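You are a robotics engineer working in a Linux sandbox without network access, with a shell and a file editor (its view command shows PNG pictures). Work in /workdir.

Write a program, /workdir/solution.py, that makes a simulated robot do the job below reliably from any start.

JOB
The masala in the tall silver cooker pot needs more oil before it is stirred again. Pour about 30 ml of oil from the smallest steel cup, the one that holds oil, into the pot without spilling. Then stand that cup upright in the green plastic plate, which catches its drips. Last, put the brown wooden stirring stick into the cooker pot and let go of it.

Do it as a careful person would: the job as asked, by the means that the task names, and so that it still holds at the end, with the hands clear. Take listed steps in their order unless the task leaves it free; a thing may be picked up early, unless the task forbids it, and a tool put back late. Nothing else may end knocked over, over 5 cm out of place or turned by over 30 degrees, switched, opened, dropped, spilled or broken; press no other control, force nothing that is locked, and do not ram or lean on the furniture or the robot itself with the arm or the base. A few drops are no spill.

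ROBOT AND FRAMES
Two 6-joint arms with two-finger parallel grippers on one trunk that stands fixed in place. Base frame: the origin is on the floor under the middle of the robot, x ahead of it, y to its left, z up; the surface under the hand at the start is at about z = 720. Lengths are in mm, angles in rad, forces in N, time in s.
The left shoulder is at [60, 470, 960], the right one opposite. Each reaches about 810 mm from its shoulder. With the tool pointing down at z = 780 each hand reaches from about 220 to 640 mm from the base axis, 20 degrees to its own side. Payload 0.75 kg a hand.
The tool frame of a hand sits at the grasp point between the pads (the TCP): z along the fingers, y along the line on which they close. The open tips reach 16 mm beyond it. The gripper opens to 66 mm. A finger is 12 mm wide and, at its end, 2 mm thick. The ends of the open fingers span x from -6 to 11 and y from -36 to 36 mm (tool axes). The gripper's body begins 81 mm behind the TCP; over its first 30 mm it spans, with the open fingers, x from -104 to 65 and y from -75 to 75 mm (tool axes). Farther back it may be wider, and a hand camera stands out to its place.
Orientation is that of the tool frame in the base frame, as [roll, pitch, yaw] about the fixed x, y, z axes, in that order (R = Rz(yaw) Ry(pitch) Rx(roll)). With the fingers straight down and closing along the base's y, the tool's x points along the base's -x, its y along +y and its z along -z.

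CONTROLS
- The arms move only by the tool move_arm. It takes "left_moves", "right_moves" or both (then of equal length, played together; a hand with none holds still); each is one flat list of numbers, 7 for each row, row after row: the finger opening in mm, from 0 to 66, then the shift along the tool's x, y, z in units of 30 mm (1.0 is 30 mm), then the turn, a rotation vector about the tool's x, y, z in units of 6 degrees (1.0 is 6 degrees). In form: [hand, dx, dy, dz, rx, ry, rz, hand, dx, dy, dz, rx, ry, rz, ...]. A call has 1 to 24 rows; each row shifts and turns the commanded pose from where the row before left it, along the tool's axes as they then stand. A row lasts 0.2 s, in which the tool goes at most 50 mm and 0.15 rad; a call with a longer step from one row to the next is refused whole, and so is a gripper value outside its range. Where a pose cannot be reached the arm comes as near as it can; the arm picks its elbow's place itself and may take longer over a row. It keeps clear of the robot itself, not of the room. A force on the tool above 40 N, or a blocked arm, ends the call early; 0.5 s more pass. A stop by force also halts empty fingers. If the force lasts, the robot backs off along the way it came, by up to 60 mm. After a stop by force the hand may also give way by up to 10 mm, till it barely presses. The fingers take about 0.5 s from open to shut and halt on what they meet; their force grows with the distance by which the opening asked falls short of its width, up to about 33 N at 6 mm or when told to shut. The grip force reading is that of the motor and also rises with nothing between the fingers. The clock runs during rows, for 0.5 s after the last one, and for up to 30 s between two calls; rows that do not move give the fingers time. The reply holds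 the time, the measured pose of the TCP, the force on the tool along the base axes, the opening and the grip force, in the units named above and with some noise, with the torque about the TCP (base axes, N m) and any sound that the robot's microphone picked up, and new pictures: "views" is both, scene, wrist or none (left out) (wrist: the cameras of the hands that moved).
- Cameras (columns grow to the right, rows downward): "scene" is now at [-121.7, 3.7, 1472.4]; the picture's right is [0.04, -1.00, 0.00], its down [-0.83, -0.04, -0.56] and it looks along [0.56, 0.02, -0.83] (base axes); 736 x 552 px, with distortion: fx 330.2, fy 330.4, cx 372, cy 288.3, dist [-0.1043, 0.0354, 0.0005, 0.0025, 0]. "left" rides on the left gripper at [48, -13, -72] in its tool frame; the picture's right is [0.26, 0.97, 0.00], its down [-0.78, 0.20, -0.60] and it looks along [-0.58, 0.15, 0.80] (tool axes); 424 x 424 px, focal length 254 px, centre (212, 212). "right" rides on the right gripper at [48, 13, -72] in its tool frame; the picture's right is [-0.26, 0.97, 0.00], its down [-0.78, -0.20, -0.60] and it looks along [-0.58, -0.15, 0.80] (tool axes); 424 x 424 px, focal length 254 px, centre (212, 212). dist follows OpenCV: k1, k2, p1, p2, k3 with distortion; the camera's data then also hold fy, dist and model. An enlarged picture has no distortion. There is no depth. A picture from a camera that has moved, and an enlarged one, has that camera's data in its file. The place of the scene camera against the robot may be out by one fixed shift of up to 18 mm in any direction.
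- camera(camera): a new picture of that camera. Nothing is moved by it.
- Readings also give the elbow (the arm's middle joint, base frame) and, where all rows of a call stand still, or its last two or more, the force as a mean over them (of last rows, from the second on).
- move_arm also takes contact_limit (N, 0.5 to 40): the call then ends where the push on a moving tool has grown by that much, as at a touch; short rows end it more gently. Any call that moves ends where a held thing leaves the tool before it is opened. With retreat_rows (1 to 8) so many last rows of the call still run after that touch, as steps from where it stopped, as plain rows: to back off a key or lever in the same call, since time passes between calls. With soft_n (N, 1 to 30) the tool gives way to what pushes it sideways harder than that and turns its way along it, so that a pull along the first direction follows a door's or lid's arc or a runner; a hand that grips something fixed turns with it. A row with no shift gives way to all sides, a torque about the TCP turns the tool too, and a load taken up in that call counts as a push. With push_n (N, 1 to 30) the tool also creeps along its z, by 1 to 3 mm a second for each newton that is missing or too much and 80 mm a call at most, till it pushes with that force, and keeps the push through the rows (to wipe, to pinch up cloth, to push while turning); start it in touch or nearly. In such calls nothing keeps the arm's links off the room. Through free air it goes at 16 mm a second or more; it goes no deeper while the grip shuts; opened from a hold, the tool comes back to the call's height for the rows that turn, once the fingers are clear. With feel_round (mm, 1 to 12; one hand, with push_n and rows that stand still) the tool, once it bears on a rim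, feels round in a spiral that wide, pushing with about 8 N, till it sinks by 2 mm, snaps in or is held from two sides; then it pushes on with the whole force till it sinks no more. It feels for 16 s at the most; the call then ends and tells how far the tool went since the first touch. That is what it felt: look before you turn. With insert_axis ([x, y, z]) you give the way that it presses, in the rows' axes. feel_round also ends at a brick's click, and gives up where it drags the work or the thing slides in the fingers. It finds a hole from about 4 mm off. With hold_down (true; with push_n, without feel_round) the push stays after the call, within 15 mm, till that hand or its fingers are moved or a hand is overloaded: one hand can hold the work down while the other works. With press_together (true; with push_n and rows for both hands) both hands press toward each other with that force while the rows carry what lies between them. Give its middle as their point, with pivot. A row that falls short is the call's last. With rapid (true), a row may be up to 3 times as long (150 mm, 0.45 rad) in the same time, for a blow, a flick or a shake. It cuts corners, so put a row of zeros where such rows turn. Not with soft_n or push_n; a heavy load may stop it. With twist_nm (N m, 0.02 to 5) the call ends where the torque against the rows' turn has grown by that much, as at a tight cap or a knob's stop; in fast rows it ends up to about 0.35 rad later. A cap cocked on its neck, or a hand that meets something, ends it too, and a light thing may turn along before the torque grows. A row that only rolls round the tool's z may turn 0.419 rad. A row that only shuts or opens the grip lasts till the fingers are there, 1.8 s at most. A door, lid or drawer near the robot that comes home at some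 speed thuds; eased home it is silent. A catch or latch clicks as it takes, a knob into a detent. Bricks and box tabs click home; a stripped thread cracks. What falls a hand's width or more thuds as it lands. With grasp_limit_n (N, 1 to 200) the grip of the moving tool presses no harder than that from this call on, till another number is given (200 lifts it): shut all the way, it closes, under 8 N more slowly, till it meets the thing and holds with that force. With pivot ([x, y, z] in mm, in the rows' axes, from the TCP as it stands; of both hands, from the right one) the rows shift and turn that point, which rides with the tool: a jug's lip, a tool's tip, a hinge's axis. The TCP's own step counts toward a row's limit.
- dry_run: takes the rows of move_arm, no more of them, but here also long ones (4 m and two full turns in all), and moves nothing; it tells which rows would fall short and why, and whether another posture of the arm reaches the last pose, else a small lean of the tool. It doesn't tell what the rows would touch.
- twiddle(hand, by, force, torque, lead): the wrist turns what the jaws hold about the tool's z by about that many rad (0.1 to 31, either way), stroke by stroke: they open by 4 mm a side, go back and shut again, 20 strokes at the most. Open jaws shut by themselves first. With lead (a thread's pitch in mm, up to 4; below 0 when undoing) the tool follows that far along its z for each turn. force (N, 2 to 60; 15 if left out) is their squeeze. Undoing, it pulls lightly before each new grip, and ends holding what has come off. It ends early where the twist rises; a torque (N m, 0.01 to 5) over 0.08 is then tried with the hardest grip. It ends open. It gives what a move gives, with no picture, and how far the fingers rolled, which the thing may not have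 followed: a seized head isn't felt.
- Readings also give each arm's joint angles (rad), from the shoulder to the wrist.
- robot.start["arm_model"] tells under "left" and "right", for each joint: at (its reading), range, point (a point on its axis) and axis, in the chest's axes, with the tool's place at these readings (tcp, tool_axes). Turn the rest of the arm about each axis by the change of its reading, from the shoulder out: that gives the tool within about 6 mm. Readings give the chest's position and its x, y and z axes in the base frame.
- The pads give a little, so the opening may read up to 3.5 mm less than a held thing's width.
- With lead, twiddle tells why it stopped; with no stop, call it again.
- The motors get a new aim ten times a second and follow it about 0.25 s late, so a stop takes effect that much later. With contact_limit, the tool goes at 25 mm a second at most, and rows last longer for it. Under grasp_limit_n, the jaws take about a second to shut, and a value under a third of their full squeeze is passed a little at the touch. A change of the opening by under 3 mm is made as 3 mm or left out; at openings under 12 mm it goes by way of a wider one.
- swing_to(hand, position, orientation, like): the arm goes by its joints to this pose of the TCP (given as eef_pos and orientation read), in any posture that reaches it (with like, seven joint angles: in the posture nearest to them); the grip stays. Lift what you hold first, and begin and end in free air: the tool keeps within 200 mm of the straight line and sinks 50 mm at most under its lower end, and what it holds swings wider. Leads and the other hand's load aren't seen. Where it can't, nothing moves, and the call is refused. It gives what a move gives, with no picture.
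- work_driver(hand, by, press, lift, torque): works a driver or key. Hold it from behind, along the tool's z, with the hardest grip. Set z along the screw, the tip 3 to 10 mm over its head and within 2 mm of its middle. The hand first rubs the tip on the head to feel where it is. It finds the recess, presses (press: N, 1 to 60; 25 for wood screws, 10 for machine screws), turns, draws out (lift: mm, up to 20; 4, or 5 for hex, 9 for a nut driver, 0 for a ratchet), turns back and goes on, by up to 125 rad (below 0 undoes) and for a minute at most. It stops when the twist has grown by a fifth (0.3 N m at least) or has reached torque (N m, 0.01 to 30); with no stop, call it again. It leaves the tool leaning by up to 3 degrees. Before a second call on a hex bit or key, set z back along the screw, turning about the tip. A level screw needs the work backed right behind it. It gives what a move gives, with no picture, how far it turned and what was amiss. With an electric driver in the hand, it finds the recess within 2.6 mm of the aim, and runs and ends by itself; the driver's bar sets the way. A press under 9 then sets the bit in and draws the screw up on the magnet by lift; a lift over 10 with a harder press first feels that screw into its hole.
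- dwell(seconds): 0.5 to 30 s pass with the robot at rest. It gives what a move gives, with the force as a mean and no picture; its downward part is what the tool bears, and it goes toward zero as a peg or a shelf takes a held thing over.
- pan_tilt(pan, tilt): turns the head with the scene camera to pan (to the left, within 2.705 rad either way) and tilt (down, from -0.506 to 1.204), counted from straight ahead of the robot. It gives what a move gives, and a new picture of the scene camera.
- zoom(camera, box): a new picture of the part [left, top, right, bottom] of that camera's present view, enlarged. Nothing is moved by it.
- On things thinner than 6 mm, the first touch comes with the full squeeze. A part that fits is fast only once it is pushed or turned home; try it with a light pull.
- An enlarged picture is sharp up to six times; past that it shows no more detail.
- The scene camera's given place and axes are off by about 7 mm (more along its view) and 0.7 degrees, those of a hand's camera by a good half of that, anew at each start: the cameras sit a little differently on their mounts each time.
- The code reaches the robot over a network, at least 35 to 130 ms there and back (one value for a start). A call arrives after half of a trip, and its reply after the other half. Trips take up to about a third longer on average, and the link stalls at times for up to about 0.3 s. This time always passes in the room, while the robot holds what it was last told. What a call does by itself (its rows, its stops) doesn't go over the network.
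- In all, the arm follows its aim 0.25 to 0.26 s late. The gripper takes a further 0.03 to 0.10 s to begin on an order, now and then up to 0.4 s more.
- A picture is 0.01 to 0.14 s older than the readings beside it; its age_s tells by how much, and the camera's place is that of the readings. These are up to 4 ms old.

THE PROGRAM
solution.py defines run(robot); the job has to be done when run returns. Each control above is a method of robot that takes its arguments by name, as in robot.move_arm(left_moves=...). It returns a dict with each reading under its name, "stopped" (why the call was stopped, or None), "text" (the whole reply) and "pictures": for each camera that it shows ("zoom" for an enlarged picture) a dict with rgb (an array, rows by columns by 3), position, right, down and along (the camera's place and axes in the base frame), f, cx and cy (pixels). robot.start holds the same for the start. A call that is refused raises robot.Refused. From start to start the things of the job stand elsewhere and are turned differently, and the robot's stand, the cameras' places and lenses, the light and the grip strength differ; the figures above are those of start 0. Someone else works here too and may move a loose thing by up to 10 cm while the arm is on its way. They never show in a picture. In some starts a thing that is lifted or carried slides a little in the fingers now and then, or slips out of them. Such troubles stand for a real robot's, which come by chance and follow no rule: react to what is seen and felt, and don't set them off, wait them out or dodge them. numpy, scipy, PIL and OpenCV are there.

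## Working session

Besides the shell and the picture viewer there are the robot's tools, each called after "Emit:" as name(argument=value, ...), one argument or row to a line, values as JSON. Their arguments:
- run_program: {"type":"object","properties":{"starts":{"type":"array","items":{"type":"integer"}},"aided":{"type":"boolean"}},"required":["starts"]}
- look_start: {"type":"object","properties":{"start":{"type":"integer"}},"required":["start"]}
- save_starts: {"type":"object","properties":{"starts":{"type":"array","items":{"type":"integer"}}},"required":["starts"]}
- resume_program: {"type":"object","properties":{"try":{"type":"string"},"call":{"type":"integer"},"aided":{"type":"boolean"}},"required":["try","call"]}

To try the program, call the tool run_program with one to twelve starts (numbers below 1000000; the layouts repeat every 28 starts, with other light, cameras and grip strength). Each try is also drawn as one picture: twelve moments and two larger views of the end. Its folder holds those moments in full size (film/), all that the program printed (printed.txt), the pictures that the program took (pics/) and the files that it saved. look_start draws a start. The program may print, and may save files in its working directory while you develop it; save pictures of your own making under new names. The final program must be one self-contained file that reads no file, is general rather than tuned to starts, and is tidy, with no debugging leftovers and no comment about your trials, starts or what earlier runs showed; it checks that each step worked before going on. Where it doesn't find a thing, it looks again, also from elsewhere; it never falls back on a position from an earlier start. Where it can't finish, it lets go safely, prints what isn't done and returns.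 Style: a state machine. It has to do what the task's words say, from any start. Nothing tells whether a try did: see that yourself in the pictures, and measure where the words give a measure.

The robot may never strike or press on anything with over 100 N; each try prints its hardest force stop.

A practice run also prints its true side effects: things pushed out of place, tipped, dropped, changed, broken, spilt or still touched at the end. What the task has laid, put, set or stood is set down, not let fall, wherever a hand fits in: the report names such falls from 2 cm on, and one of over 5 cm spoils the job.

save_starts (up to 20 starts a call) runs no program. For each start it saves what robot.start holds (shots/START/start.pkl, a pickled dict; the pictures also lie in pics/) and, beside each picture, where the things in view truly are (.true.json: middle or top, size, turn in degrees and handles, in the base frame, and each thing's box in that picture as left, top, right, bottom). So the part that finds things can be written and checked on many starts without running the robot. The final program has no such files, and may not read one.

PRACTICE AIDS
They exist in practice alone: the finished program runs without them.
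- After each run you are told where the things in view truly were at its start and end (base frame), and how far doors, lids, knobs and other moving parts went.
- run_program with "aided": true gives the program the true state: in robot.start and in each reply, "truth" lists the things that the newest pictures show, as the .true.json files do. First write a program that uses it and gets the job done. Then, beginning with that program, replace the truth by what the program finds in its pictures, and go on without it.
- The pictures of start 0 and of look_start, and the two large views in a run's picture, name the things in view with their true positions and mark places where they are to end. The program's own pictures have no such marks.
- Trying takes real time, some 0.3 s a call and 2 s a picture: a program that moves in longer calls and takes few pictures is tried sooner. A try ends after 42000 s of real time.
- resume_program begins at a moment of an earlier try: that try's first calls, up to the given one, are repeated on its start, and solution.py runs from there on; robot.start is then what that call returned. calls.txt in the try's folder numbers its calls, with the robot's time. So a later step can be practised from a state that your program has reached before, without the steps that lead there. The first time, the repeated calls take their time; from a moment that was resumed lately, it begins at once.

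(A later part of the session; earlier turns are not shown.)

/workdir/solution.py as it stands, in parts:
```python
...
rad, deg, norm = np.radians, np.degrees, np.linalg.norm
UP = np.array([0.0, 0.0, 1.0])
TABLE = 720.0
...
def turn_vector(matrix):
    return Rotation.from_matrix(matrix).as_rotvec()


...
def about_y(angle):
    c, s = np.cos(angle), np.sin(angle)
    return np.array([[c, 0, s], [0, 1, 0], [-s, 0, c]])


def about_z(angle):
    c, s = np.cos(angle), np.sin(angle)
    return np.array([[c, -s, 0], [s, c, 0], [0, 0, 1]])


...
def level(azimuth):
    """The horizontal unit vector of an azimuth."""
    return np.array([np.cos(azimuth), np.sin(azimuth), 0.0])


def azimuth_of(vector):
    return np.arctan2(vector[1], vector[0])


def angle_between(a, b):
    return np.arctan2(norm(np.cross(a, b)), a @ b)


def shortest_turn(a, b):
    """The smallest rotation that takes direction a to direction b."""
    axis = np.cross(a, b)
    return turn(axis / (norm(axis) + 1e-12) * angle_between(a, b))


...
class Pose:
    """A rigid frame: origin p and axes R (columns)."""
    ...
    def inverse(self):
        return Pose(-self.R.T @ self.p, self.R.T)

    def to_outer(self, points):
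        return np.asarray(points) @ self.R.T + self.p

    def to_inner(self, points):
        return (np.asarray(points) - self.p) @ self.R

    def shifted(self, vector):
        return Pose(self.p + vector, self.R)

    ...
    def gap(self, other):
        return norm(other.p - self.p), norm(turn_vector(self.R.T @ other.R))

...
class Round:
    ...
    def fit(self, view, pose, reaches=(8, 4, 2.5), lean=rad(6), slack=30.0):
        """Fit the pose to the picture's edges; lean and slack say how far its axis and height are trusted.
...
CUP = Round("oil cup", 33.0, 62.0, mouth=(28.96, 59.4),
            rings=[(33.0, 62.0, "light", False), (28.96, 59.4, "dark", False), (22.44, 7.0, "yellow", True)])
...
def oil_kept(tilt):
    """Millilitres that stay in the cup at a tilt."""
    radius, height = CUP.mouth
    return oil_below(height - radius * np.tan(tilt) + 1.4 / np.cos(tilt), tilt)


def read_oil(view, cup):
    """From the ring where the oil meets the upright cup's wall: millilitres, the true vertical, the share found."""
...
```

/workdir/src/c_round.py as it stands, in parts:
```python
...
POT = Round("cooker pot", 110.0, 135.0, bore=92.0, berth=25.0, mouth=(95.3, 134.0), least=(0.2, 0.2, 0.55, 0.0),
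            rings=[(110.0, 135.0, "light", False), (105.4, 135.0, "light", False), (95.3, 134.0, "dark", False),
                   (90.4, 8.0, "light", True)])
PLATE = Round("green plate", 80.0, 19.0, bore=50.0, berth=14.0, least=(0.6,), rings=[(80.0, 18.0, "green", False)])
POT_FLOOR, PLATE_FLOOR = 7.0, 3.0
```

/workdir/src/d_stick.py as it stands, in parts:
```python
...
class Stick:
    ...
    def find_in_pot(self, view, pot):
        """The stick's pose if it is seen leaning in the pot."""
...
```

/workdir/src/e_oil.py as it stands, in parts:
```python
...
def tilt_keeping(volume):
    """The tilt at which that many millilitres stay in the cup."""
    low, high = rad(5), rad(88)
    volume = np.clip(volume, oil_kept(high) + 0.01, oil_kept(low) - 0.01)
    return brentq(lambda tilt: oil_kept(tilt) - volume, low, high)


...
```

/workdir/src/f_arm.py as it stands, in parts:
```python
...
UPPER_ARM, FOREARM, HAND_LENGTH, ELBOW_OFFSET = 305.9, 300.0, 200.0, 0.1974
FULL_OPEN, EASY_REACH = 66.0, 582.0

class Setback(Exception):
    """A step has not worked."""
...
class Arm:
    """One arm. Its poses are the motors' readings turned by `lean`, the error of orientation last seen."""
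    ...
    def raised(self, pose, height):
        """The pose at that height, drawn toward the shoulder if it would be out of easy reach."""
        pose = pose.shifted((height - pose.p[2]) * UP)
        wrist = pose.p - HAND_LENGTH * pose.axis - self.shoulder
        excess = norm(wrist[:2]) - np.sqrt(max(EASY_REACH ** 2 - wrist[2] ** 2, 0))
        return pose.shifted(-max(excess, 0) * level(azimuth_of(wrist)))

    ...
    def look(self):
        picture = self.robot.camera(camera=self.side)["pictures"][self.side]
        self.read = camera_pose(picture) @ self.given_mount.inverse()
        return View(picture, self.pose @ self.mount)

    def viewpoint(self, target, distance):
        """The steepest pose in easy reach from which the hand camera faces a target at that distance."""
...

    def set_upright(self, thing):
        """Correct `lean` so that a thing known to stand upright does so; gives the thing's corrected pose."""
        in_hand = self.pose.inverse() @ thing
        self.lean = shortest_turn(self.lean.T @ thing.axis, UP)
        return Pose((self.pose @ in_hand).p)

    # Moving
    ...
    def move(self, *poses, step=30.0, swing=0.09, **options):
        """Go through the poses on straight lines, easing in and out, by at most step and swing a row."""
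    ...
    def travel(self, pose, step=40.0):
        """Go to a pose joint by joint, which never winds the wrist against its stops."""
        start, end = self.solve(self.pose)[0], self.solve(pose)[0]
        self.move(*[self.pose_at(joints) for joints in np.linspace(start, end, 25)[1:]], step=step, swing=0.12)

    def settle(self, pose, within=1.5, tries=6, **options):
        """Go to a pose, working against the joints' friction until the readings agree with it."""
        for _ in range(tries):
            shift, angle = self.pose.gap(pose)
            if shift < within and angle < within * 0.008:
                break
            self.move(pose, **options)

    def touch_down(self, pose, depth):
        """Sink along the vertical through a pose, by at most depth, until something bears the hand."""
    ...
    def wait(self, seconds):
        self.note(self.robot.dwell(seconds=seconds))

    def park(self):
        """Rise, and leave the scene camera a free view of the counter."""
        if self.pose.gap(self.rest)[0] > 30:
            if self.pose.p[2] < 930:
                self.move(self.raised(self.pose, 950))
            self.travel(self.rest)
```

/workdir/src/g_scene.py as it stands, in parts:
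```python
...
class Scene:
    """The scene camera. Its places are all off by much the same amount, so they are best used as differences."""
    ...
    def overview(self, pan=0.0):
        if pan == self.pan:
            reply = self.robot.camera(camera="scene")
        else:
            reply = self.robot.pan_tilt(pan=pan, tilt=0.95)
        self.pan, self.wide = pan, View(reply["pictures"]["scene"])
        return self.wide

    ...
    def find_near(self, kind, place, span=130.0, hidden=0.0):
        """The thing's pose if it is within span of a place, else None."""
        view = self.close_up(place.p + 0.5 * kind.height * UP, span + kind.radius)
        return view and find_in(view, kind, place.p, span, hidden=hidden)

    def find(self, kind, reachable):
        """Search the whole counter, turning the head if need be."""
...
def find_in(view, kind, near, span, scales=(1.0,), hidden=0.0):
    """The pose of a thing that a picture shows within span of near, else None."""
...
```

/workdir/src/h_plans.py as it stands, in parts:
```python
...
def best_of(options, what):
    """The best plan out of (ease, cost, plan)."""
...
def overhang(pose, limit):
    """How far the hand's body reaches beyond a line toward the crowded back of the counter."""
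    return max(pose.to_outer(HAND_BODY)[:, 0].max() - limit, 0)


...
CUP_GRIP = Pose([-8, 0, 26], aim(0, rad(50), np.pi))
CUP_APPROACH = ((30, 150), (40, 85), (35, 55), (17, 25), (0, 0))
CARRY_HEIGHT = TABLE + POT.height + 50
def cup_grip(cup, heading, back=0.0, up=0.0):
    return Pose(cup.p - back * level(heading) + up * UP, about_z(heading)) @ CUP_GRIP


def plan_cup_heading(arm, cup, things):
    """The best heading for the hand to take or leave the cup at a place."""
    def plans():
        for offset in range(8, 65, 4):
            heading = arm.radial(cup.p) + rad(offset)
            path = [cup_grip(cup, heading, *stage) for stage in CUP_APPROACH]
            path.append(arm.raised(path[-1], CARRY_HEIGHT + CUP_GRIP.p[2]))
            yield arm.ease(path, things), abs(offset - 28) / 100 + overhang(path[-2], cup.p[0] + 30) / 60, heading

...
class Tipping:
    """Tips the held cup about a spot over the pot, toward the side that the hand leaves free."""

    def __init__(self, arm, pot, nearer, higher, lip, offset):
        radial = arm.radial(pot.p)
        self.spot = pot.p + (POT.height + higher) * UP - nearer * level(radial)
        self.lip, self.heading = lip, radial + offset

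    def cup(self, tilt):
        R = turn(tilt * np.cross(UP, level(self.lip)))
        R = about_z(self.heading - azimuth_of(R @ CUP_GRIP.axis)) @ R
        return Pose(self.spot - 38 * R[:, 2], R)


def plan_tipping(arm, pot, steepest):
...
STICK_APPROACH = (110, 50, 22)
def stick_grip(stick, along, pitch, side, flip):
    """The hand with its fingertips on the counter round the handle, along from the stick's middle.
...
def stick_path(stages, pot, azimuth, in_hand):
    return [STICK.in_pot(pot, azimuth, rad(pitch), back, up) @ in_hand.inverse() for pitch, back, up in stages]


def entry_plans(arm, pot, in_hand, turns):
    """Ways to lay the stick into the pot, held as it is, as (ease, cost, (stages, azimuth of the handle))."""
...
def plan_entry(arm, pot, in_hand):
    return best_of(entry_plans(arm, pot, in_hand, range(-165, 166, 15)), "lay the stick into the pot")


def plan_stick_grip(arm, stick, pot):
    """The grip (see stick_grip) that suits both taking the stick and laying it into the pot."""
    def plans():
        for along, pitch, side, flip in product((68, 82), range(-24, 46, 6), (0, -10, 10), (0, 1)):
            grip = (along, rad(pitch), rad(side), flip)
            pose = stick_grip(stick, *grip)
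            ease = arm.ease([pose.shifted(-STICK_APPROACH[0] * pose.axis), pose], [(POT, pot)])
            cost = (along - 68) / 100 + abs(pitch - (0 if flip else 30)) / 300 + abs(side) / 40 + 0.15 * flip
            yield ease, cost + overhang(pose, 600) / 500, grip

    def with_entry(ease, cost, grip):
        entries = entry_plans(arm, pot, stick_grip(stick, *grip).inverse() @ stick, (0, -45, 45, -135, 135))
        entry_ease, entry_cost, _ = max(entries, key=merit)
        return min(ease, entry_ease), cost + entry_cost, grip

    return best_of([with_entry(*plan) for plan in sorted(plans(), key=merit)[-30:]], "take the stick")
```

```bash
cd /workdir; python3 - <<'EOF'
s=open('src/h_plans.py').read()
s=s.replace('overhang(path[-2], cup.p[0] + 30) / 60','overhang(path[-2], max(cup.p[0] + 30, 480)) / 60')
i=s.index('def plan_stick_grip')
s=s[:i]+'''def stick_grips(arm, stick, pot, places):
    """Ways to take the stick at these places along it, as (ease, cost, grip); see stick_grip."""
    for along, pitch, side, flip in product(places, range(-24, 46, 6), (0, -10, 10), (0, 1)):
        grip = (along, rad(pitch), rad(side), flip)
        pose = stick_grip(stick, *grip)
        ease = arm.ease([pose.shifted(-STICK_APPROACH[0] * pose.axis), pose], [(POT, pot)])
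        cost = abs(along - places[0]) / 100 + abs(pitch - (0 if flip else 30)) / 300 + abs(side) / 30 + 0.15 * flip
        yield ease, cost + overhang(pose, 600) / 500, grip


def plan_stick_grip(arm, stick, pot):
    """The grip that suits both taking the stick and laying it into the pot, or None if the pot is in the way."""
    def with_entry(ease, cost, grip):
        entries = entry_plans(arm, pot, stick_grip(stick, *grip).inverse() @ stick, (0, -45, 45, -135, 135))
        entry_ease, entry_cost, _ = max(entries, key=merit)
        return min(ease, entry_ease), cost + entry_cost, grip

    grips = sorted(stick_grips(arm, stick, pot, (68, 80)), key=merit)[-40:]
    if grips[-1][0] < 0.6 and norm(stick.to_outer([68, 0, 0]) - pot.p) < 2 * POT.radius:
        return None
    return best_of([with_entry(*option) for option in grips], "take the stick")


'''
open('src/h_plans.py','w').write(s)
s=open('src/f_arm.py').read()
s=s.replace('''    def set_upright(self, thing):
        """Correct `lean` so that a thing known to stand upright does so; gives the thing's corrected pose."""
        in_hand = self.pose.inverse() @ thing
        self.lean = shortest_turn(self.lean.T @ thing.axis, UP)
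        return Pose((self.pose @ in_hand).p)
''','''    def set_vertical(self, direction):
        """Correct `lean` so that a direction known to be vertical is so."""
        self.lean = shortest_turn(self.lean.T @ direction, UP)

    def set_upright(self, thing):
        """Correct `lean` by a thing that stands upright; gives the thing's corrected place."""
        in_hand = self.pose.inverse() @ thing
        self.set_vertical(thing.axis)
        return Pose((self.pose @ in_hand).p)
''')
s=s.replace('''        """Rise, and leave the scene camera a free view of the counter."""
        if self.pose.gap(self.rest)[0] > 30:
            if self.pose.p[2] < 930:
                self.move(self.raised(self.pose, 950))
            self.travel(self.rest)
''','''        """Rise, and leave the scene camera a free view of the counter."""
        if self.pose.gap(self.rest)[0] > 40:
            self.rise()
            self.lean = np.eye(3)
            self.travel(self.rest)

    def rise(self):
        if self.pose.p[2] < CLEAR_HEIGHT - 20:
            self.move(self.raised(self.pose, CLEAR_HEIGHT))

    def back_out(self, distance):
        self.move(self.pose.shifted(-distance * self.pose.axis), step=15)
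''').replace('FULL_OPEN, EASY_REACH = 66.0, 582.0','FULL_OPEN, EASY_REACH, CLEAR_HEIGHT = 66.0, 582.0, TABLE + 220')
open('src/f_arm.py','w').write(s)
EOF
cat > src/i_job.py <<'EOF'
# ------------------------------------------------------------------ the job

DOSE, SHORTFALL = 30.0, 1.7
HELD_WIDTH = {CUP: (44.0, 60.0), STICK: (7.0, 28.0)}
STICK_OPEN = 42.0
MOST_VISITS = 7


class State(Enum):
    SURVEY = auto()
    TAKE_CUP = auto()
    POUR = auto()
    PLACE_CUP = auto()
    CHECK_CUP = auto()
    TAKE_STICK = auto()
    SHIFT_STICK = auto()
    PLACE_STICK = auto()
    CHECK_STICK = auto()
    RECOVER = auto()
    GIVE_UP = auto()
    DONE = auto()


def apart(a, b):
    return norm((a.p - b.p)[:2])


class Job:
    """The state machine: each state is the method of its name, which gives the next state or raises a Setback."""

    def __init__(self, robot):
        self.robot = robot
        self.left, self.right = Arm(robot, "left"), Arm(robot, "right")
        self.scene = Scene(robot)
        self.places = {}            # where the scene camera last saw each thing
        self.offset = np.zeros(3)   # from the scene camera's places to the right arm's
        self.held = None            # the thing in a hand, its pose in the tool frame, and the hand's pose at taking
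        self.in_hand = self.taken_at = None
        self.poured = 0.0
        self.tilt_error = rad(2)    # by how much the cup tips more than the readings say
        self.dosed = self.cup_placed = self.stick_placed = False

    def run(self):
        state, visits = State.SURVEY, Counter()
        while state is not State.DONE:
            visits[state] += 1
            if visits[state] > MOST_VISITS * (2 if state in (State.SURVEY, State.RECOVER) else 1):
                state = State.GIVE_UP
            log("=====", state.name, max(self.left.reply["clock"], self.right.reply["clock"]))  #DBG
            try:
                state = getattr(self, state.name.lower())()
            except (Setback, self.robot.Refused) as trouble:
                print(f"{state.name}: {trouble}")
                state = State.DONE if state is State.GIVE_UP else State.RECOVER
        self.report()

    def next_step(self):
        if not self.cup_placed:
            return State.TAKE_CUP if self.held is not CUP else State.PLACE_CUP if self.dosed else State.POUR
        if not self.stick_placed:
            return State.PLACE_STICK if self.held is STICK else State.TAKE_STICK
        return State.DONE

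    def report(self):
        print(f"Poured about {self.poured:.1f} ml of oil into the pot.")
        steps = ((self.poured > 0.85 * DOSE, "the oil is not all poured"),
                 (self.cup_placed, "the cup is not in the plate"), (self.stick_placed, "the stick is not in the pot"))
        missing = [words for done, words in steps if not done]
        print("Not done: " + "; ".join(missing) + "." if missing else "The job is done.")

    # Finding things

    def arm_for(self, kind):
        return self.left if kind is STICK else self.right

    def locate(self, kind, hidden=0.2):
        """Where a thing is now: near its last place, else anywhere in the scene, else as a free hand sees it."""
        arm = self.arm_for(kind)
        pose = kind in self.places and self.scene.find_near(kind, self.places[kind], hidden=hidden)
        pose = pose or self.scene.find(kind, lambda point: point[0] > 150 and norm((point - arm.shoulder)[:2]) < 780)
        pose = pose or self.sweep(kind, self.left if self.held is CUP else self.right if self.held else arm)
        log("locate", kind.name, pose.p, tru(self, kind))  #DBG
        self.places[kind] = pose
        return pose

    def sweep(self, kind, arm):
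        """Search the counter with a hand camera."""
        arm.rise()
        for azimuth in (58, 30, 0):
            target = arm.shoulder * [1, 1, 0] + 460 * level(arm.sign * rad(azimuth)) + TABLE * UP
            arm.travel(arm.viewpoint(target, 440))
            pose = find_in(arm.look(), kind, target, 240, SCALES, hidden=0.3)
            if pose:
                break
        arm.park()
        if not pose:
            raise Setback(f"the {kind.name} is not to be seen")
        return pose

    def surroundings(self):
        return [(kind, self.places[kind].shifted(self.offset)) for kind in (POT, PLATE)]

    # Holding things

    def holding(self):
        least, most = HELD_WIDTH[self.held]
        return least < self.arm_for(self.held).opening < most

    def check_hold(self):
        if not self.holding():
            raise Setback(f"the {self.held.name} is not between the fingers")

    def close_on(self, kind, pose):
        arm = self.arm_for(kind)
        self.held, self.in_hand, self.taken_at = kind, arm.pose.inverse() @ pose, arm.pose
        arm.grip(0, rows=6)
        log("closed", arm.opening)  #DBG
        self.check_hold()

    def let_go(self, opening):
        arm, self.held = self.arm_for(self.held), None
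        arm.grip(opening, rows=5)

    def hand_for(self, pose):
        """The hand's pose that puts the held thing at a pose."""
        return pose @ self.in_hand.inverse()

    # General states

    def survey(self):
        for arm in (self.left, self.right):
            if not self.held or arm is not self.arm_for(self.held):
                arm.park()
        self.scene.overview()
        for kind in (POT,) if self.cup_placed else (POT, PLATE):
            self.locate(kind)
        return self.next_step()

    def recover(self):
        """Draw the hands back from the work, keeping what is still held."""
        if self.held and not self.holding():
            self.let_go(FULL_OPEN if self.held is CUP else STICK_OPEN)
        if self.held is CUP:
            self.carry(Pose([*(self.taken_at @ self.in_hand).p[:2], CARRY_HEIGHT], self.taken_at.R @ CUP_GRIP.R.T))
        elif self.held is STICK:
            self.left.rise()
            self.left.travel(self.left.raised(self.taken_at, CLEAR_HEIGHT))
        for arm in (self.left, self.right):
            if arm.pose.p[2] < CLEAR_HEIGHT - 50:
                arm.back_out(70)
        return State.SURVEY

    def give_up(self):
        """Put what is held back where it was taken, and draw the hands clear."""
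        if self.held:
            arm = self.arm_for(self.held)
            if self.holding():
                arm.rise()
                arm.move(arm.raised(self.taken_at, CLEAR_HEIGHT), self.taken_at.shifted(25 * UP), step=20)
                arm.touch_down(self.taken_at, 55)
            self.let_go(FULL_OPEN)
            arm.back_out(70)
        self.left.park()
        self.right.park()
        return State.DONE

    # The cup

    def take_cup(self):
        arm = self.right
        cup = self.locate(CUP).shifted(self.offset)
        arm.grip(FULL_OPEN, rows=1)
        for _ in range(3):
            heading = plan_cup_heading(arm, cup, self.surroundings())
            above = cup_grip(cup, heading, *CUP_APPROACH[0])
            arm.travel(arm.raised(above, CLEAR_HEIGHT))
            arm.move(above)
            expected, view = cup, arm.look()
            cup = find_in(view, CUP, expected.p, 130, SCALES, hidden=0.3)
            if not cup:
                raise Setback("the cup is not under the hand")
            cup = self.see_standing_cup(view, cup)
            if apart(cup, expected) < 45:
                break
            self.locate(CUP, hidden=0.4)
        if apart(cup, self.places[CUP]) < 45:
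            self.offset = (cup.p - self.places[CUP].p) * [1, 1, 0]
        for stage in CUP_APPROACH[1:]:
            for _ in range(3):
                arm.settle(cup_grip(cup, heading, *stage), within=3.0 if stage[1] > 60 else 1.5, step=15)
                expected, cup = cup, self.see_standing_cup(arm.look(), cup)
                if apart(cup, expected) > 20:
                    raise Setback("the cup has moved")
                miss = abs((arm.pose.p - cup_grip(cup, heading, *stage).p) @ about_z(heading))
                log("stage", stage, "miss", miss, "lean", deg(turn_vector(arm.lean)), arm.reply["right_force"])  #DBG
                if stage[1] > 60 or np.all(miss < [4.0, 2.0, 4.0]):
                    break
            else:
                if np.any(miss > [7.0, 4.0, 7.0]):
                    raise Setback("the hand does not line up with the cup")
        self.close_on(CUP, Pose(cup.p, about_z(heading)))
        self.see_held_cup()
        arm.move(arm.pose.shifted(30 * UP), step=8)
        self.see_held_cup()
        arm.move(arm.raised(arm.pose, CARRY_HEIGHT + CUP_GRIP.p[2]), step=18)
        self.see_held_cup()
        return self.next_step()

    def see_standing_cup(self, view, guess):
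        cup, shares = max((CUP.fit(view, guess, reaches) for reaches in ((22, 12, 6, 2.5), (8, 4, 2.5))),
                          key=lambda result: result[1].sum())
        log("standing cup", cup.p, shares, tru(self, CUP))  #DBG
        if shares[:2].mean() < 0.3 or angle_between(cup.axis, UP) > rad(14):
            raise Setback("the cup is not seen standing where it was")
        return self.right.set_upright(cup) if shares.min() > 0.35 else Pose(cup.p)

    def see_held_cup(self):
        """Check the hold, and follow the cup if it has slid in the fingers; gives the picture and the cup in it."""
        self.check_hold()
        view = self.right.look()
        cup, shares = CUP.fit(view, self.right.pose @ self.in_hand, reaches=(10, 5, 2.5))
        if shares[:2].mean() < 0.55:
            guesses = [self.right.pose.shifted(-sunk * UP) @ Pose([0, 0, 0], about_y(rad(swung))) @ self.in_hand
                       for sunk, swung in product((0, 7, 14), (-12, 0, 12))]
            cup, shares = max([(cup, shares)] + [CUP.fit(view, guess, (24, 12, 6, 2.5)) for guess in guesses],
                              key=lambda result: result[1].sum())
        in_hand = self.right.pose.inverse() @ cup
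        shift, angle = self.in_hand.gap(in_hand)
        log("held cup", shares, "moved", shift, deg(angle), "open", self.right.opening, (CUP_GRIP @ in_hand).p, deg(turn_vector((CUP_GRIP @ in_hand).R)))  #DBG
        if shares[:2].mean() < 0.3:
            raise Setback("the cup is not seen in the hand")
        if shift > 1.5 or angle > rad(1.2):
            self.in_hand = in_hand
        return view, cup

    def gauge(self, level_hand=False):
        """Millilitres in the upright cup, or None if too little is left to be read."""
        self.right.wait(2.0)
        volume, vertical, share = read_oil(*self.see_held_cup())
        log("gauge", volume, share, deg(angle_between(vertical, UP)), tru(self, CUP), (self.right.pose @ self.in_hand).p)  #DBG
        if share < 0.5:
            return None
        if level_hand:
            self.right.set_vertical(vertical)
        return volume

    def carry(self, goal):
        """Bring the cup upright to a pose, high enough to pass the pot."""
        arm = self.right
        cup = arm.pose @ self.in_hand
        stations = [self.hand_for(Pose(cup.p, shortest_turn(cup.axis, UP) @ cup.R)), self.hand_for(goal)]
        if apart(cup, goal) > 25:
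            stations[1:1] = [arm.raised(pose, pose.p[2] + max(CARRY_HEIGHT - at.p[2], 0))
                             for pose, at in zip(stations, (cup, goal))]
        arm.move(*stations, step=20, swing=0.06)
        self.see_held_cup()

    def bring_over(self, kind, plan):
        """Bring the cup over a thing, by the scene camera's sight of both; plan gives (cup's pose, details)."""
        place = self.locate(kind, hidden=0.45).shifted(self.offset)
        for _ in range(4):
            goal, details = plan(place)
            self.carry(goal)
            self.right.settle(self.hand_for(goal), within=5.0, step=15)
            cup = self.right.pose @ self.in_hand
            seen = self.scene.find_near(CUP, Pose(cup.p - self.offset), span=40, hidden=0.5)
            if seen:
                self.offset = (cup.p - seen.p) * [1, 1, 0]
            aimed_at, place = place, self.locate(kind, hidden=0.6).shifted(self.offset)
            log("over", kind.name, "offset", self.offset, bool(seen), apart(place, aimed_at))  #DBG
            if apart(place, aimed_at) < 10:
                return place, details
        raise Setback(f"the cup does not come to rest over the {kind.name}")

    def pour(self):
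        """Tip the cup in passes, gauging the oil between them: the first falls short, and tells the true tilt."""
        def plan(pot):
            tipping = plan_tipping(self.right, pot, rad(85))
            return tipping.cup(0), tipping

        _, tipping = self.bring_over(POT, plan)
        before = self.gauge(level_hand=True)
        if before is None:
            raise Setback("no oil is seen in the cup")
        for attempt in range(6):
            wanted = DOSE - self.poured
            if attempt == 0 and wanted > 12:
                wanted = min(wanted - 8, max(before - 12, wanted / 2))
            tilt = tilt_keeping(before - wanted) if before > wanted + 1 else rad(95)
            reached = self.tip(tipping, tilt - self.tilt_error)
            after = self.gauge()
            if after is None:
                after = min(oil_kept(min(reached + self.tilt_error, rad(89))), before)
            elif after < before - 1:
                self.tilt_error = tilt_keeping(after) - reached
            else:
                self.tilt_error = min(self.tilt_error, tilt_keeping(before) - reached) - rad(1)
            self.poured, before = self.poured + before - after, after
            log("PASS", attempt, "tilt", deg(tilt), "reached", deg(reached), "error", deg(self.tilt_error), "left", after, "poured", self.poured)  #DBG
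            if self.poured > DOSE - SHORTFALL or after < 1:
                self.dosed = True
                return self.next_step()
            _, tipping = self.bring_over(POT, plan) if self.pot_has_moved() else (None, tipping)
        raise Setback("the oil does not run")

    def pot_has_moved(self):
        before = self.places[POT]
        return apart(self.locate(POT, hidden=0.6), before) > 10

    def tip(self, tipping, tilt):
        """Tip the cup, let the oil run, and right it; gives the tilt that was read."""
        def sweep(start, end, swing):
            self.right.move(*[self.hand_for(tipping.cup(t)) for t in np.linspace(start, end, 9)[1:]], swing=swing)

        near = max(tilt - rad(16), tilt / 2)
        sweep(0, near, 0.08)
        self.see_held_cup()
        sweep(near, tilt, 0.035)
        self.right.wait(5.0)
        self.see_held_cup()
        reached = angle_between((self.right.pose @ self.in_hand).axis, UP)
        log("tipped", tru(self, CUP), (self.right.pose @ self.in_hand).p)  #DBG
        sweep(tilt, 0, 0.08)
        self.right.settle(self.hand_for(tipping.cup(0)), within=5.0, step=15)
        return reached

    def place_cup(self):
        def plan(plate):
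            heading = plan_cup_heading(self.right, plate.shifted(PLATE_FLOOR * UP), self.surroundings())
            return Pose(plate.p + 75 * UP, about_z(heading)), heading

        arm = self.right
        plate, heading = self.bring_over(PLATE, plan)
        self.gauge(level_hand=True)
        standing = self.hand_for(Pose(plate.p + PLATE_FLOOR * UP, about_z(heading)))
        arm.settle(standing.shifted(28 * UP), within=3.0, step=12)
        arm.touch_down(standing, 55)
        self.check_hold()
        cup = arm.pose @ self.in_hand
        log("set down", cup.p, deg(angle_between(cup.axis, UP)), tru(self, CUP))  #DBG
        if cup.p[2] > TABLE + PLATE.height + 5:
            raise Setback("the cup rests on something above the plate's floor")
        self.let_go(FULL_OPEN)
        arm.back_out(70)
        self.places[CUP] = Pose([*(cup.p - self.offset)[:2], TABLE])
        return State.CHECK_CUP

    def check_cup(self):
        self.right.park()
        self.cup_placed = apart(self.locate(CUP), self.locate(PLATE)) < PLATE.bore - 20
        return self.next_step()

    # The stick

    def take_stick(self):
        pot = self.locate(POT)
        try:
            stick = self.locate(STICK)
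        except Setback:
            if self.in_hand is None or self.taken_at.p[1] < pot.p[1]:
                raise
            return State.CHECK_STICK
        grip = plan_stick_grip(self.left, stick, pot)
        if grip is None:
            return State.SHIFT_STICK
        self.grasp_stick(stick, grip)
        self.left.move(self.left.pose.shifted(25 * UP), step=8)
        self.left.back_out(80)
        self.see_held_stick(self.left.look())
        self.left.rise()
        return self.next_step()

    def shift_stick(self):
        """Take the stick where there is room for the hand, and lay it farther from the pot."""
        arm, stick = self.left, self.places[STICK]
        self.grasp_stick(stick, best_of(stick_grips(arm, stick, self.places[POT], (-70, -85, -55, 85)), "shift the stick"))
        aside = self.taken_at.shifted([0, 90, 0])
        arm.move(self.taken_at.shifted(20 * UP), aside.shifted(20 * UP), step=12)
        arm.touch_down(aside, 45)
        self.let_go(STICK_OPEN)
        arm.back_out(80)
        return State.SURVEY

    def grasp_stick(self, expected, grip):
        arm = self.left
        arm.grip(FULL_OPEN, rows=1)
        arm.travel(arm.viewpoint(expected.p, 340))
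        stick = find_in(arm.look(), STICK, expected.p, 60, SCALES[::2], hidden=0.3)
        if not stick or stick.gap(expected)[1] > rad(22):
            raise Setback("the stick is not where it was")
        arm.asked = STICK_OPEN
        pose = stick_grip(stick, *grip)
        arm.travel(arm.raised(pose.shifted(-STICK_APPROACH[0] * pose.axis), CLEAR_HEIGHT - 20))
        for distance in STICK_APPROACH:
            arm.settle(pose.shifted(-distance * pose.axis), within=3.0, step=20)
            stick = self.see_lying_stick(stick, grip[0])
            pose = stick_grip(stick, *grip)
        arm.settle(pose.shifted(18 * UP), within=2.0, step=10)
        arm.touch_down(pose, 45)
        stick = self.see_lying_stick(stick, grip[0])
        miss = (stick_grip(stick, *grip).p - arm.pose.p) @ stick.R
        log("touched; miss", miss, arm.pose.p, "grip", grip)  #DBG
        if np.any(abs(miss) > [16, 11, 7]):
            raise Setback("the fingers are not round the stick's handle")
        self.close_on(STICK, stick.shifted(-miss[1] * stick.R[:, 1]))
        self.see_held_stick(arm.look())

    def see_lying_stick(self, guess, along):
        """The stick's flat pose, fitted so that it is right at the place where it is to be taken."""
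        view = self.left.look()
        guesses = [guess @ Pose([lengthwise, aside, 0]) for lengthwise, aside in product((0, -14, 14), (0, -14, 14))]
        stick, share = max((STICK.fit(view, pose, STICK.LOOSE, (24, 12, 6, 2.5)) for pose in guesses), key=lambda fit: fit[1])
        place, R = stick.to_outer([along, 0, 0]), about_z(azimuth_of(stick.R[:, 0]))
        log("lying stick", place, deg(azimuth_of(stick.R[:, 0])), "pitch", deg(np.arcsin(stick.R[2, 0])), share, tru(self, STICK))  #DBG
        keep("lying%06.1f" % self.left.reply["clock"], view, sp=stick.p, sR=stick.R, hp=self.left.pose.p, hR=self.left.pose.R, opening=self.left.opening)  #DBG
        if share < 0.35 or norm(place - guess.to_outer([along, 0, 0])) > 40 or abs(place[2] - STICK.lying) > 28:
            raise Setback("the stick is not seen lying where it was")
        return Pose(place - along * R[:, 0], R)

    def see_held_stick(self, view):
        """Check the hold, and follow the stick if it has slid or swung in the fingers."""
        self.check_hold()
        hand, tips = self.left.pose, np.array([3.0, 0.0, 13.0])
        guesses = [hand @ Pose(tips, about_y(rad(swung))) @ Pose(-tips) @ self.in_hand for swung in (0, -8, 8, -18, 18)]
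        fits = [STICK.fit(view, guess, STICK.HELD, (14, 7, 3)) for guess in guesses]
        stick, share = max(fits, key=lambda fit: fit[1] - 0.2 * fit[0].gap(guesses[0])[1])
        log("held stick", share, (hand.inverse() @ stick).to_inner(tips), "pitch in hand", deg(np.arcsin((hand.inverse() @ stick).R[2, 0])), "world", stick.p, deg(np.arcsin(stick.R[2, 0])), self.left.opening, tru(self, STICK))  #DBG
        keep("held%06.1f" % self.left.reply["clock"], view, sp=stick.p, sR=stick.R, hp=hand.p, hR=hand.R, opening=self.left.opening)  #DBG
        if share > 0.3:
            self.in_hand = hand.inverse() @ stick

    def face_pot(self):
        """Look into the pot with the left hand's camera; gives the picture and the pot."""
        arm, expected = self.left, self.locate(POT, hidden=0.4)
        arm.travel(arm.viewpoint(expected.p + (POT.height - 20) * UP, 310), step=30)
        view = arm.look()
        pot = find_in(view, POT, expected.p, 130, SCALES, hidden=0.4)
        if not pot:
            raise Setback("the pot is not under the hand")
        pot, shares = POT.fit(view, pot, reaches=(10, 5, 2.5))
        pot = arm.set_upright(pot)
        log("pot", pot.p, shares, "lean", deg(turn_vector(arm.lean)), tru(self, POT))  #DBG
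        view.pose = arm.pose @ arm.mount
        return view, pot

    def place_stick(self):
        arm = self.left
        view, pot = self.face_pot()
        self.see_held_stick(view)
        stages, azimuth = plan_entry(arm, pot, self.in_hand)
        arm.travel(stick_path(stages, pot, azimuth, self.in_hand)[0], step=25)
        if self.pot_has_moved():
            raise Setback("the pot has moved")
        for index in range(len(stages)):
            arm.settle(stick_path(stages, pot, azimuth, self.in_hand)[index], within=3.0, step=15, swing=0.06)
            view = arm.look()
            self.see_held_stick(view)
            seen, shares = POT.fit(view, pot, reaches=(20, 10, 5, 2.5), lean=rad(1), slack=3.0)
            log("entry", stages[index], seen.p, deg(angle_between(seen.axis, UP)), shares, arm.reply["left_force"])  #DBG
        arm.settle(stick_path(stages, pot, azimuth, self.in_hand)[-1].shifted(-4 * UP), within=3.0, tries=3, step=8)
        log("release", tru(self, STICK), tru(self, POT), arm.reply["left_force"])  #DBG
        self.let_go(STICK_OPEN)
        arm.move(arm.pose.shifted(-40 * arm.pose.axis + 70 * UP), step=15)
        return State.CHECK_STICK

    def check_stick(self):
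        self.left.grip(FULL_OPEN, rows=1)
        self.stick_placed = STICK.find_in_pot(*self.face_pot()) is not None
        self.left.park()
        return self.next_step()


def run(robot):
    Job(robot).run()
EOF
cat > src/z_debug.py <<'EOF'


import pickle
np.set_printoptions(precision=1, suppress=True, linewidth=220)
def log(*a):
    print(*[("%.2f" % x) if isinstance(x, float) else (np.array2string(x, precision=2) if isinstance(x, np.ndarray) and abs(x).max() <= 1 else x) for x in a])
def keep(name, view, **extra):
    pickle.dump(dict(picture=view.picture, p=view.pose.p, R=view.pose.R, **extra), open(name + '.pkl', 'wb'))
def tru(job, kind):
    r = max((job.left.reply, job.right.reply), key=lambda r: r["clock"])
    for t in r.get("truth") or []:
        if kind.name.split()[0] in t["name"] and kind.name.split()[1] in t["name"]:
            return "TRUE %s yaw %s tilt %s z %s" % (t["centre"], t["yaw"], t["tilt"], t["foot_top_z"])
    return ""
EOF
cat > build.sh <<'EOF'
#!/bin/bash
cd /workdir
if [ "$1" = final ]; then cat src/[a-i]_*.py | grep -v '#DBG$' > solution.py; else cat src/[a-i]_*.py src/z_debug.py > solution.py; fi
python3 -m py_compile solution.py && wc -l solution.py
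EOF
chmod +x build.sh; ./build.sh; python3 -m pyflakes solution.py 2>&1 | head
```

```text
1430 solution.py
python3.13: No module named pyflakes
```

Emit:
run_program(
  starts=[0],
  aided=true,
)

```text
start 0: the program ran to its end; ended at 213 s after 169 calls; force stops 0; side effects: none; picture: runs/010_start0/film.png
truly, at the start (base frame, mm): small oil cup middle [477.0, -335.0, 751.0], turned -169.0 degrees; pressure cooker pot middle [430.0, 0.0, 788.0], turned -90.0 degrees; green plastic plate middle [327.0, -276.0, 729.0], turned 90.0 degrees; wooden stirring stick middle [504.0, 217.0, 724.0], turned 2.0 degrees; blue jar lid middle [648.0, -39.0, 838.0], turned -90.0 degrees
truly, at the end (base frame, mm): small oil cup middle [326.0, -271.0, 755.0], turned -156.0 degrees; pressure cooker pot middle [430.0, 0.0, 788.0], turned -90.0 degrees; green plastic plate middle [327.0, -276.0, 729.0], turned 90.0 degrees; wooden stirring stick middle [435.0, 2.0, 768.0], turned -50.0 degrees
truly, parts that move: black gas knob turns from 0 (shut) to 160 (open) degrees: 0 at the start, 0 to 0 on the way, 0 at the end; power key slides from 0 (shut) to 2 (open) mm: -0 at the start, -0 to -0 on the way, -0 at the end; plus key slides from 0 (shut) to 2 (open) mm: -0 at the start, -0 to -0 on the way, -0 at the end; minus key slides from 0 (shut) to 2 (open) mm: -0 at the start, -0 to -0 on the way, -0 at the end; matchbox tray slides from 0 (shut) to 36 (open) mm: 0 at the start, 0 to 0 on the way, 0 at the end
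0, 731.0]
held stick 1.00 [65.  -0.3  3.4] pitch in hand 4.74 world [497.  223.4 808.3] -0.93 16.30 TRUE [493.0, 222.0, 813.0] yaw 3.0 tilt 2 z [807.0, 820.0]
===== PLACE_STICK 185.20
cooker pot recognise [424.2 -12.6 745.3] 1.11 [0.43 0.52 0.93 0.17]
locate cooker pot [445.  -11.7 720. ] TRUE [430.0, 0.0, 788.0] yaw -90.0 tilt 0 z [720.0, 855.0]
cooker pot recognise [436.1   8.4 724.2] 2.28 [0.3  0.2  0.51 0.24]
pot [426.4   1.8 723.3] [0.3  0.2  0.51 0.24] lean [-1.3  1.9  0. ] TRUE [430.0, 0.0, 788.0] yaw -90.0 tilt 0 z [720.0, 855.0]
held stick 0.90 [65.1 -0.   3. ] pitch in hand 5.23 world [ 327.1  131.6 1016.7] -10.11 16.30 TRUE [325.0, 135.0, 1020.0] yaw -62.0 tilt 9 z [1000.0, 1039.0]
plan lay the stick into the pot ease 0.93 cost 0.00
cooker pot recognise [424.4 -12.7 745.2] 1.14 [0.42 0.49 0.91 0.19]
locate cooker pot [445.  -11.8 720. ] TRUE [430.0, 0.0, 788.0] yaw -90.0 tilt 0 z [720.0, 855.0]
held stick 0.94 [65.9  0.1  2.5] pitch in hand 5.11 world [424.3   2.6 953.4] 40.25 16.30 TRUE [425.0, 8.0, 954.0] yaw -50.0 tilt 42 z [884.0, 1024.0]
entry (40, 0, 155) [461.5  60.9 757.5] 54.56 [0.06 0.08 0.04 0.  ] [13.4, -19.1, 2.1]
held stick 0.98 [64.5  0.   2.9] pitch in hand 6.70 world [425.5   2.7 878.1] 38.50 16.30 TRUE [428.0, 9.0, 877.0] yaw -51.0 tilt 42 z [807.0, 947.0]
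entry (40, 0, 80) [425.   -2.7 719.7] 0.74 [0.17 0.1  0.19 0.  ] [0.0, -0.3, 5.3]
held stick 0.94 [65.2  0.   3. ] pitch in hand 5.39 world [425.1   0.7 820.9] 38.12 16.30 TRUE [428.0, 8.0, 822.0] yaw -50.0 tilt 40 z [754.0, 890.0]
entry (37, 0, 30) [430.1  -4.7 718.5] 1.28 [0.1  0.11 0.23 0.01] [-3.6, 3.4, 3.4]
held stick 0.92 [66.1  0.1  2.5] pitch in hand 4.24 world [425.5   3.5 788.7] 35.96 16.30 TRUE [428.0, 10.0, 790.0] yaw -50.0 tilt 37 z [727.0, 854.0]
entry (35, 0, 0) [410.5   3.4 723. ] 4.20 [0.01 0.   0.1  0.09] [-12.7, 15.4, 1.6]
release TRUE [430.0, 10.0, 788.0] yaw -50.0 tilt 36 z [725.0, 850.0] TRUE [430.0, 0.0, 788.0] yaw -90.0 tilt 0 z [720.0, 855.0] [-12.0, 15.9, 1.8]
===== CHECK_STICK 205.60
cooker pot recognise [423.1 -15.7 740.1] 1.62 [0.34 0.28 0.53 0.1 ]
locate cooker pot [442.3 -12.4 720. ] TRUE [430.0, 0.0, 788.0] yaw -90.0 tilt 0 z [720.0, 855.0]
cooker pot recognise [426.5   2.1 723.6] 0.09 [0.41 0.36 0.76 0.42]
pot [426.3   1.7 723.7] [0.41 0.36 0.76 0.42] lean [-1.4  1.9  0. ] TRUE [430.0, 0.0, 788.0] yaw -90.0 tilt 0 z [720.0, 855.0]
stick in pot 0.26202765 [-30.2  42.   79.4] 62.10 0.67
Poured about 28.7 ml of oil into the pot.
The job is done.
```

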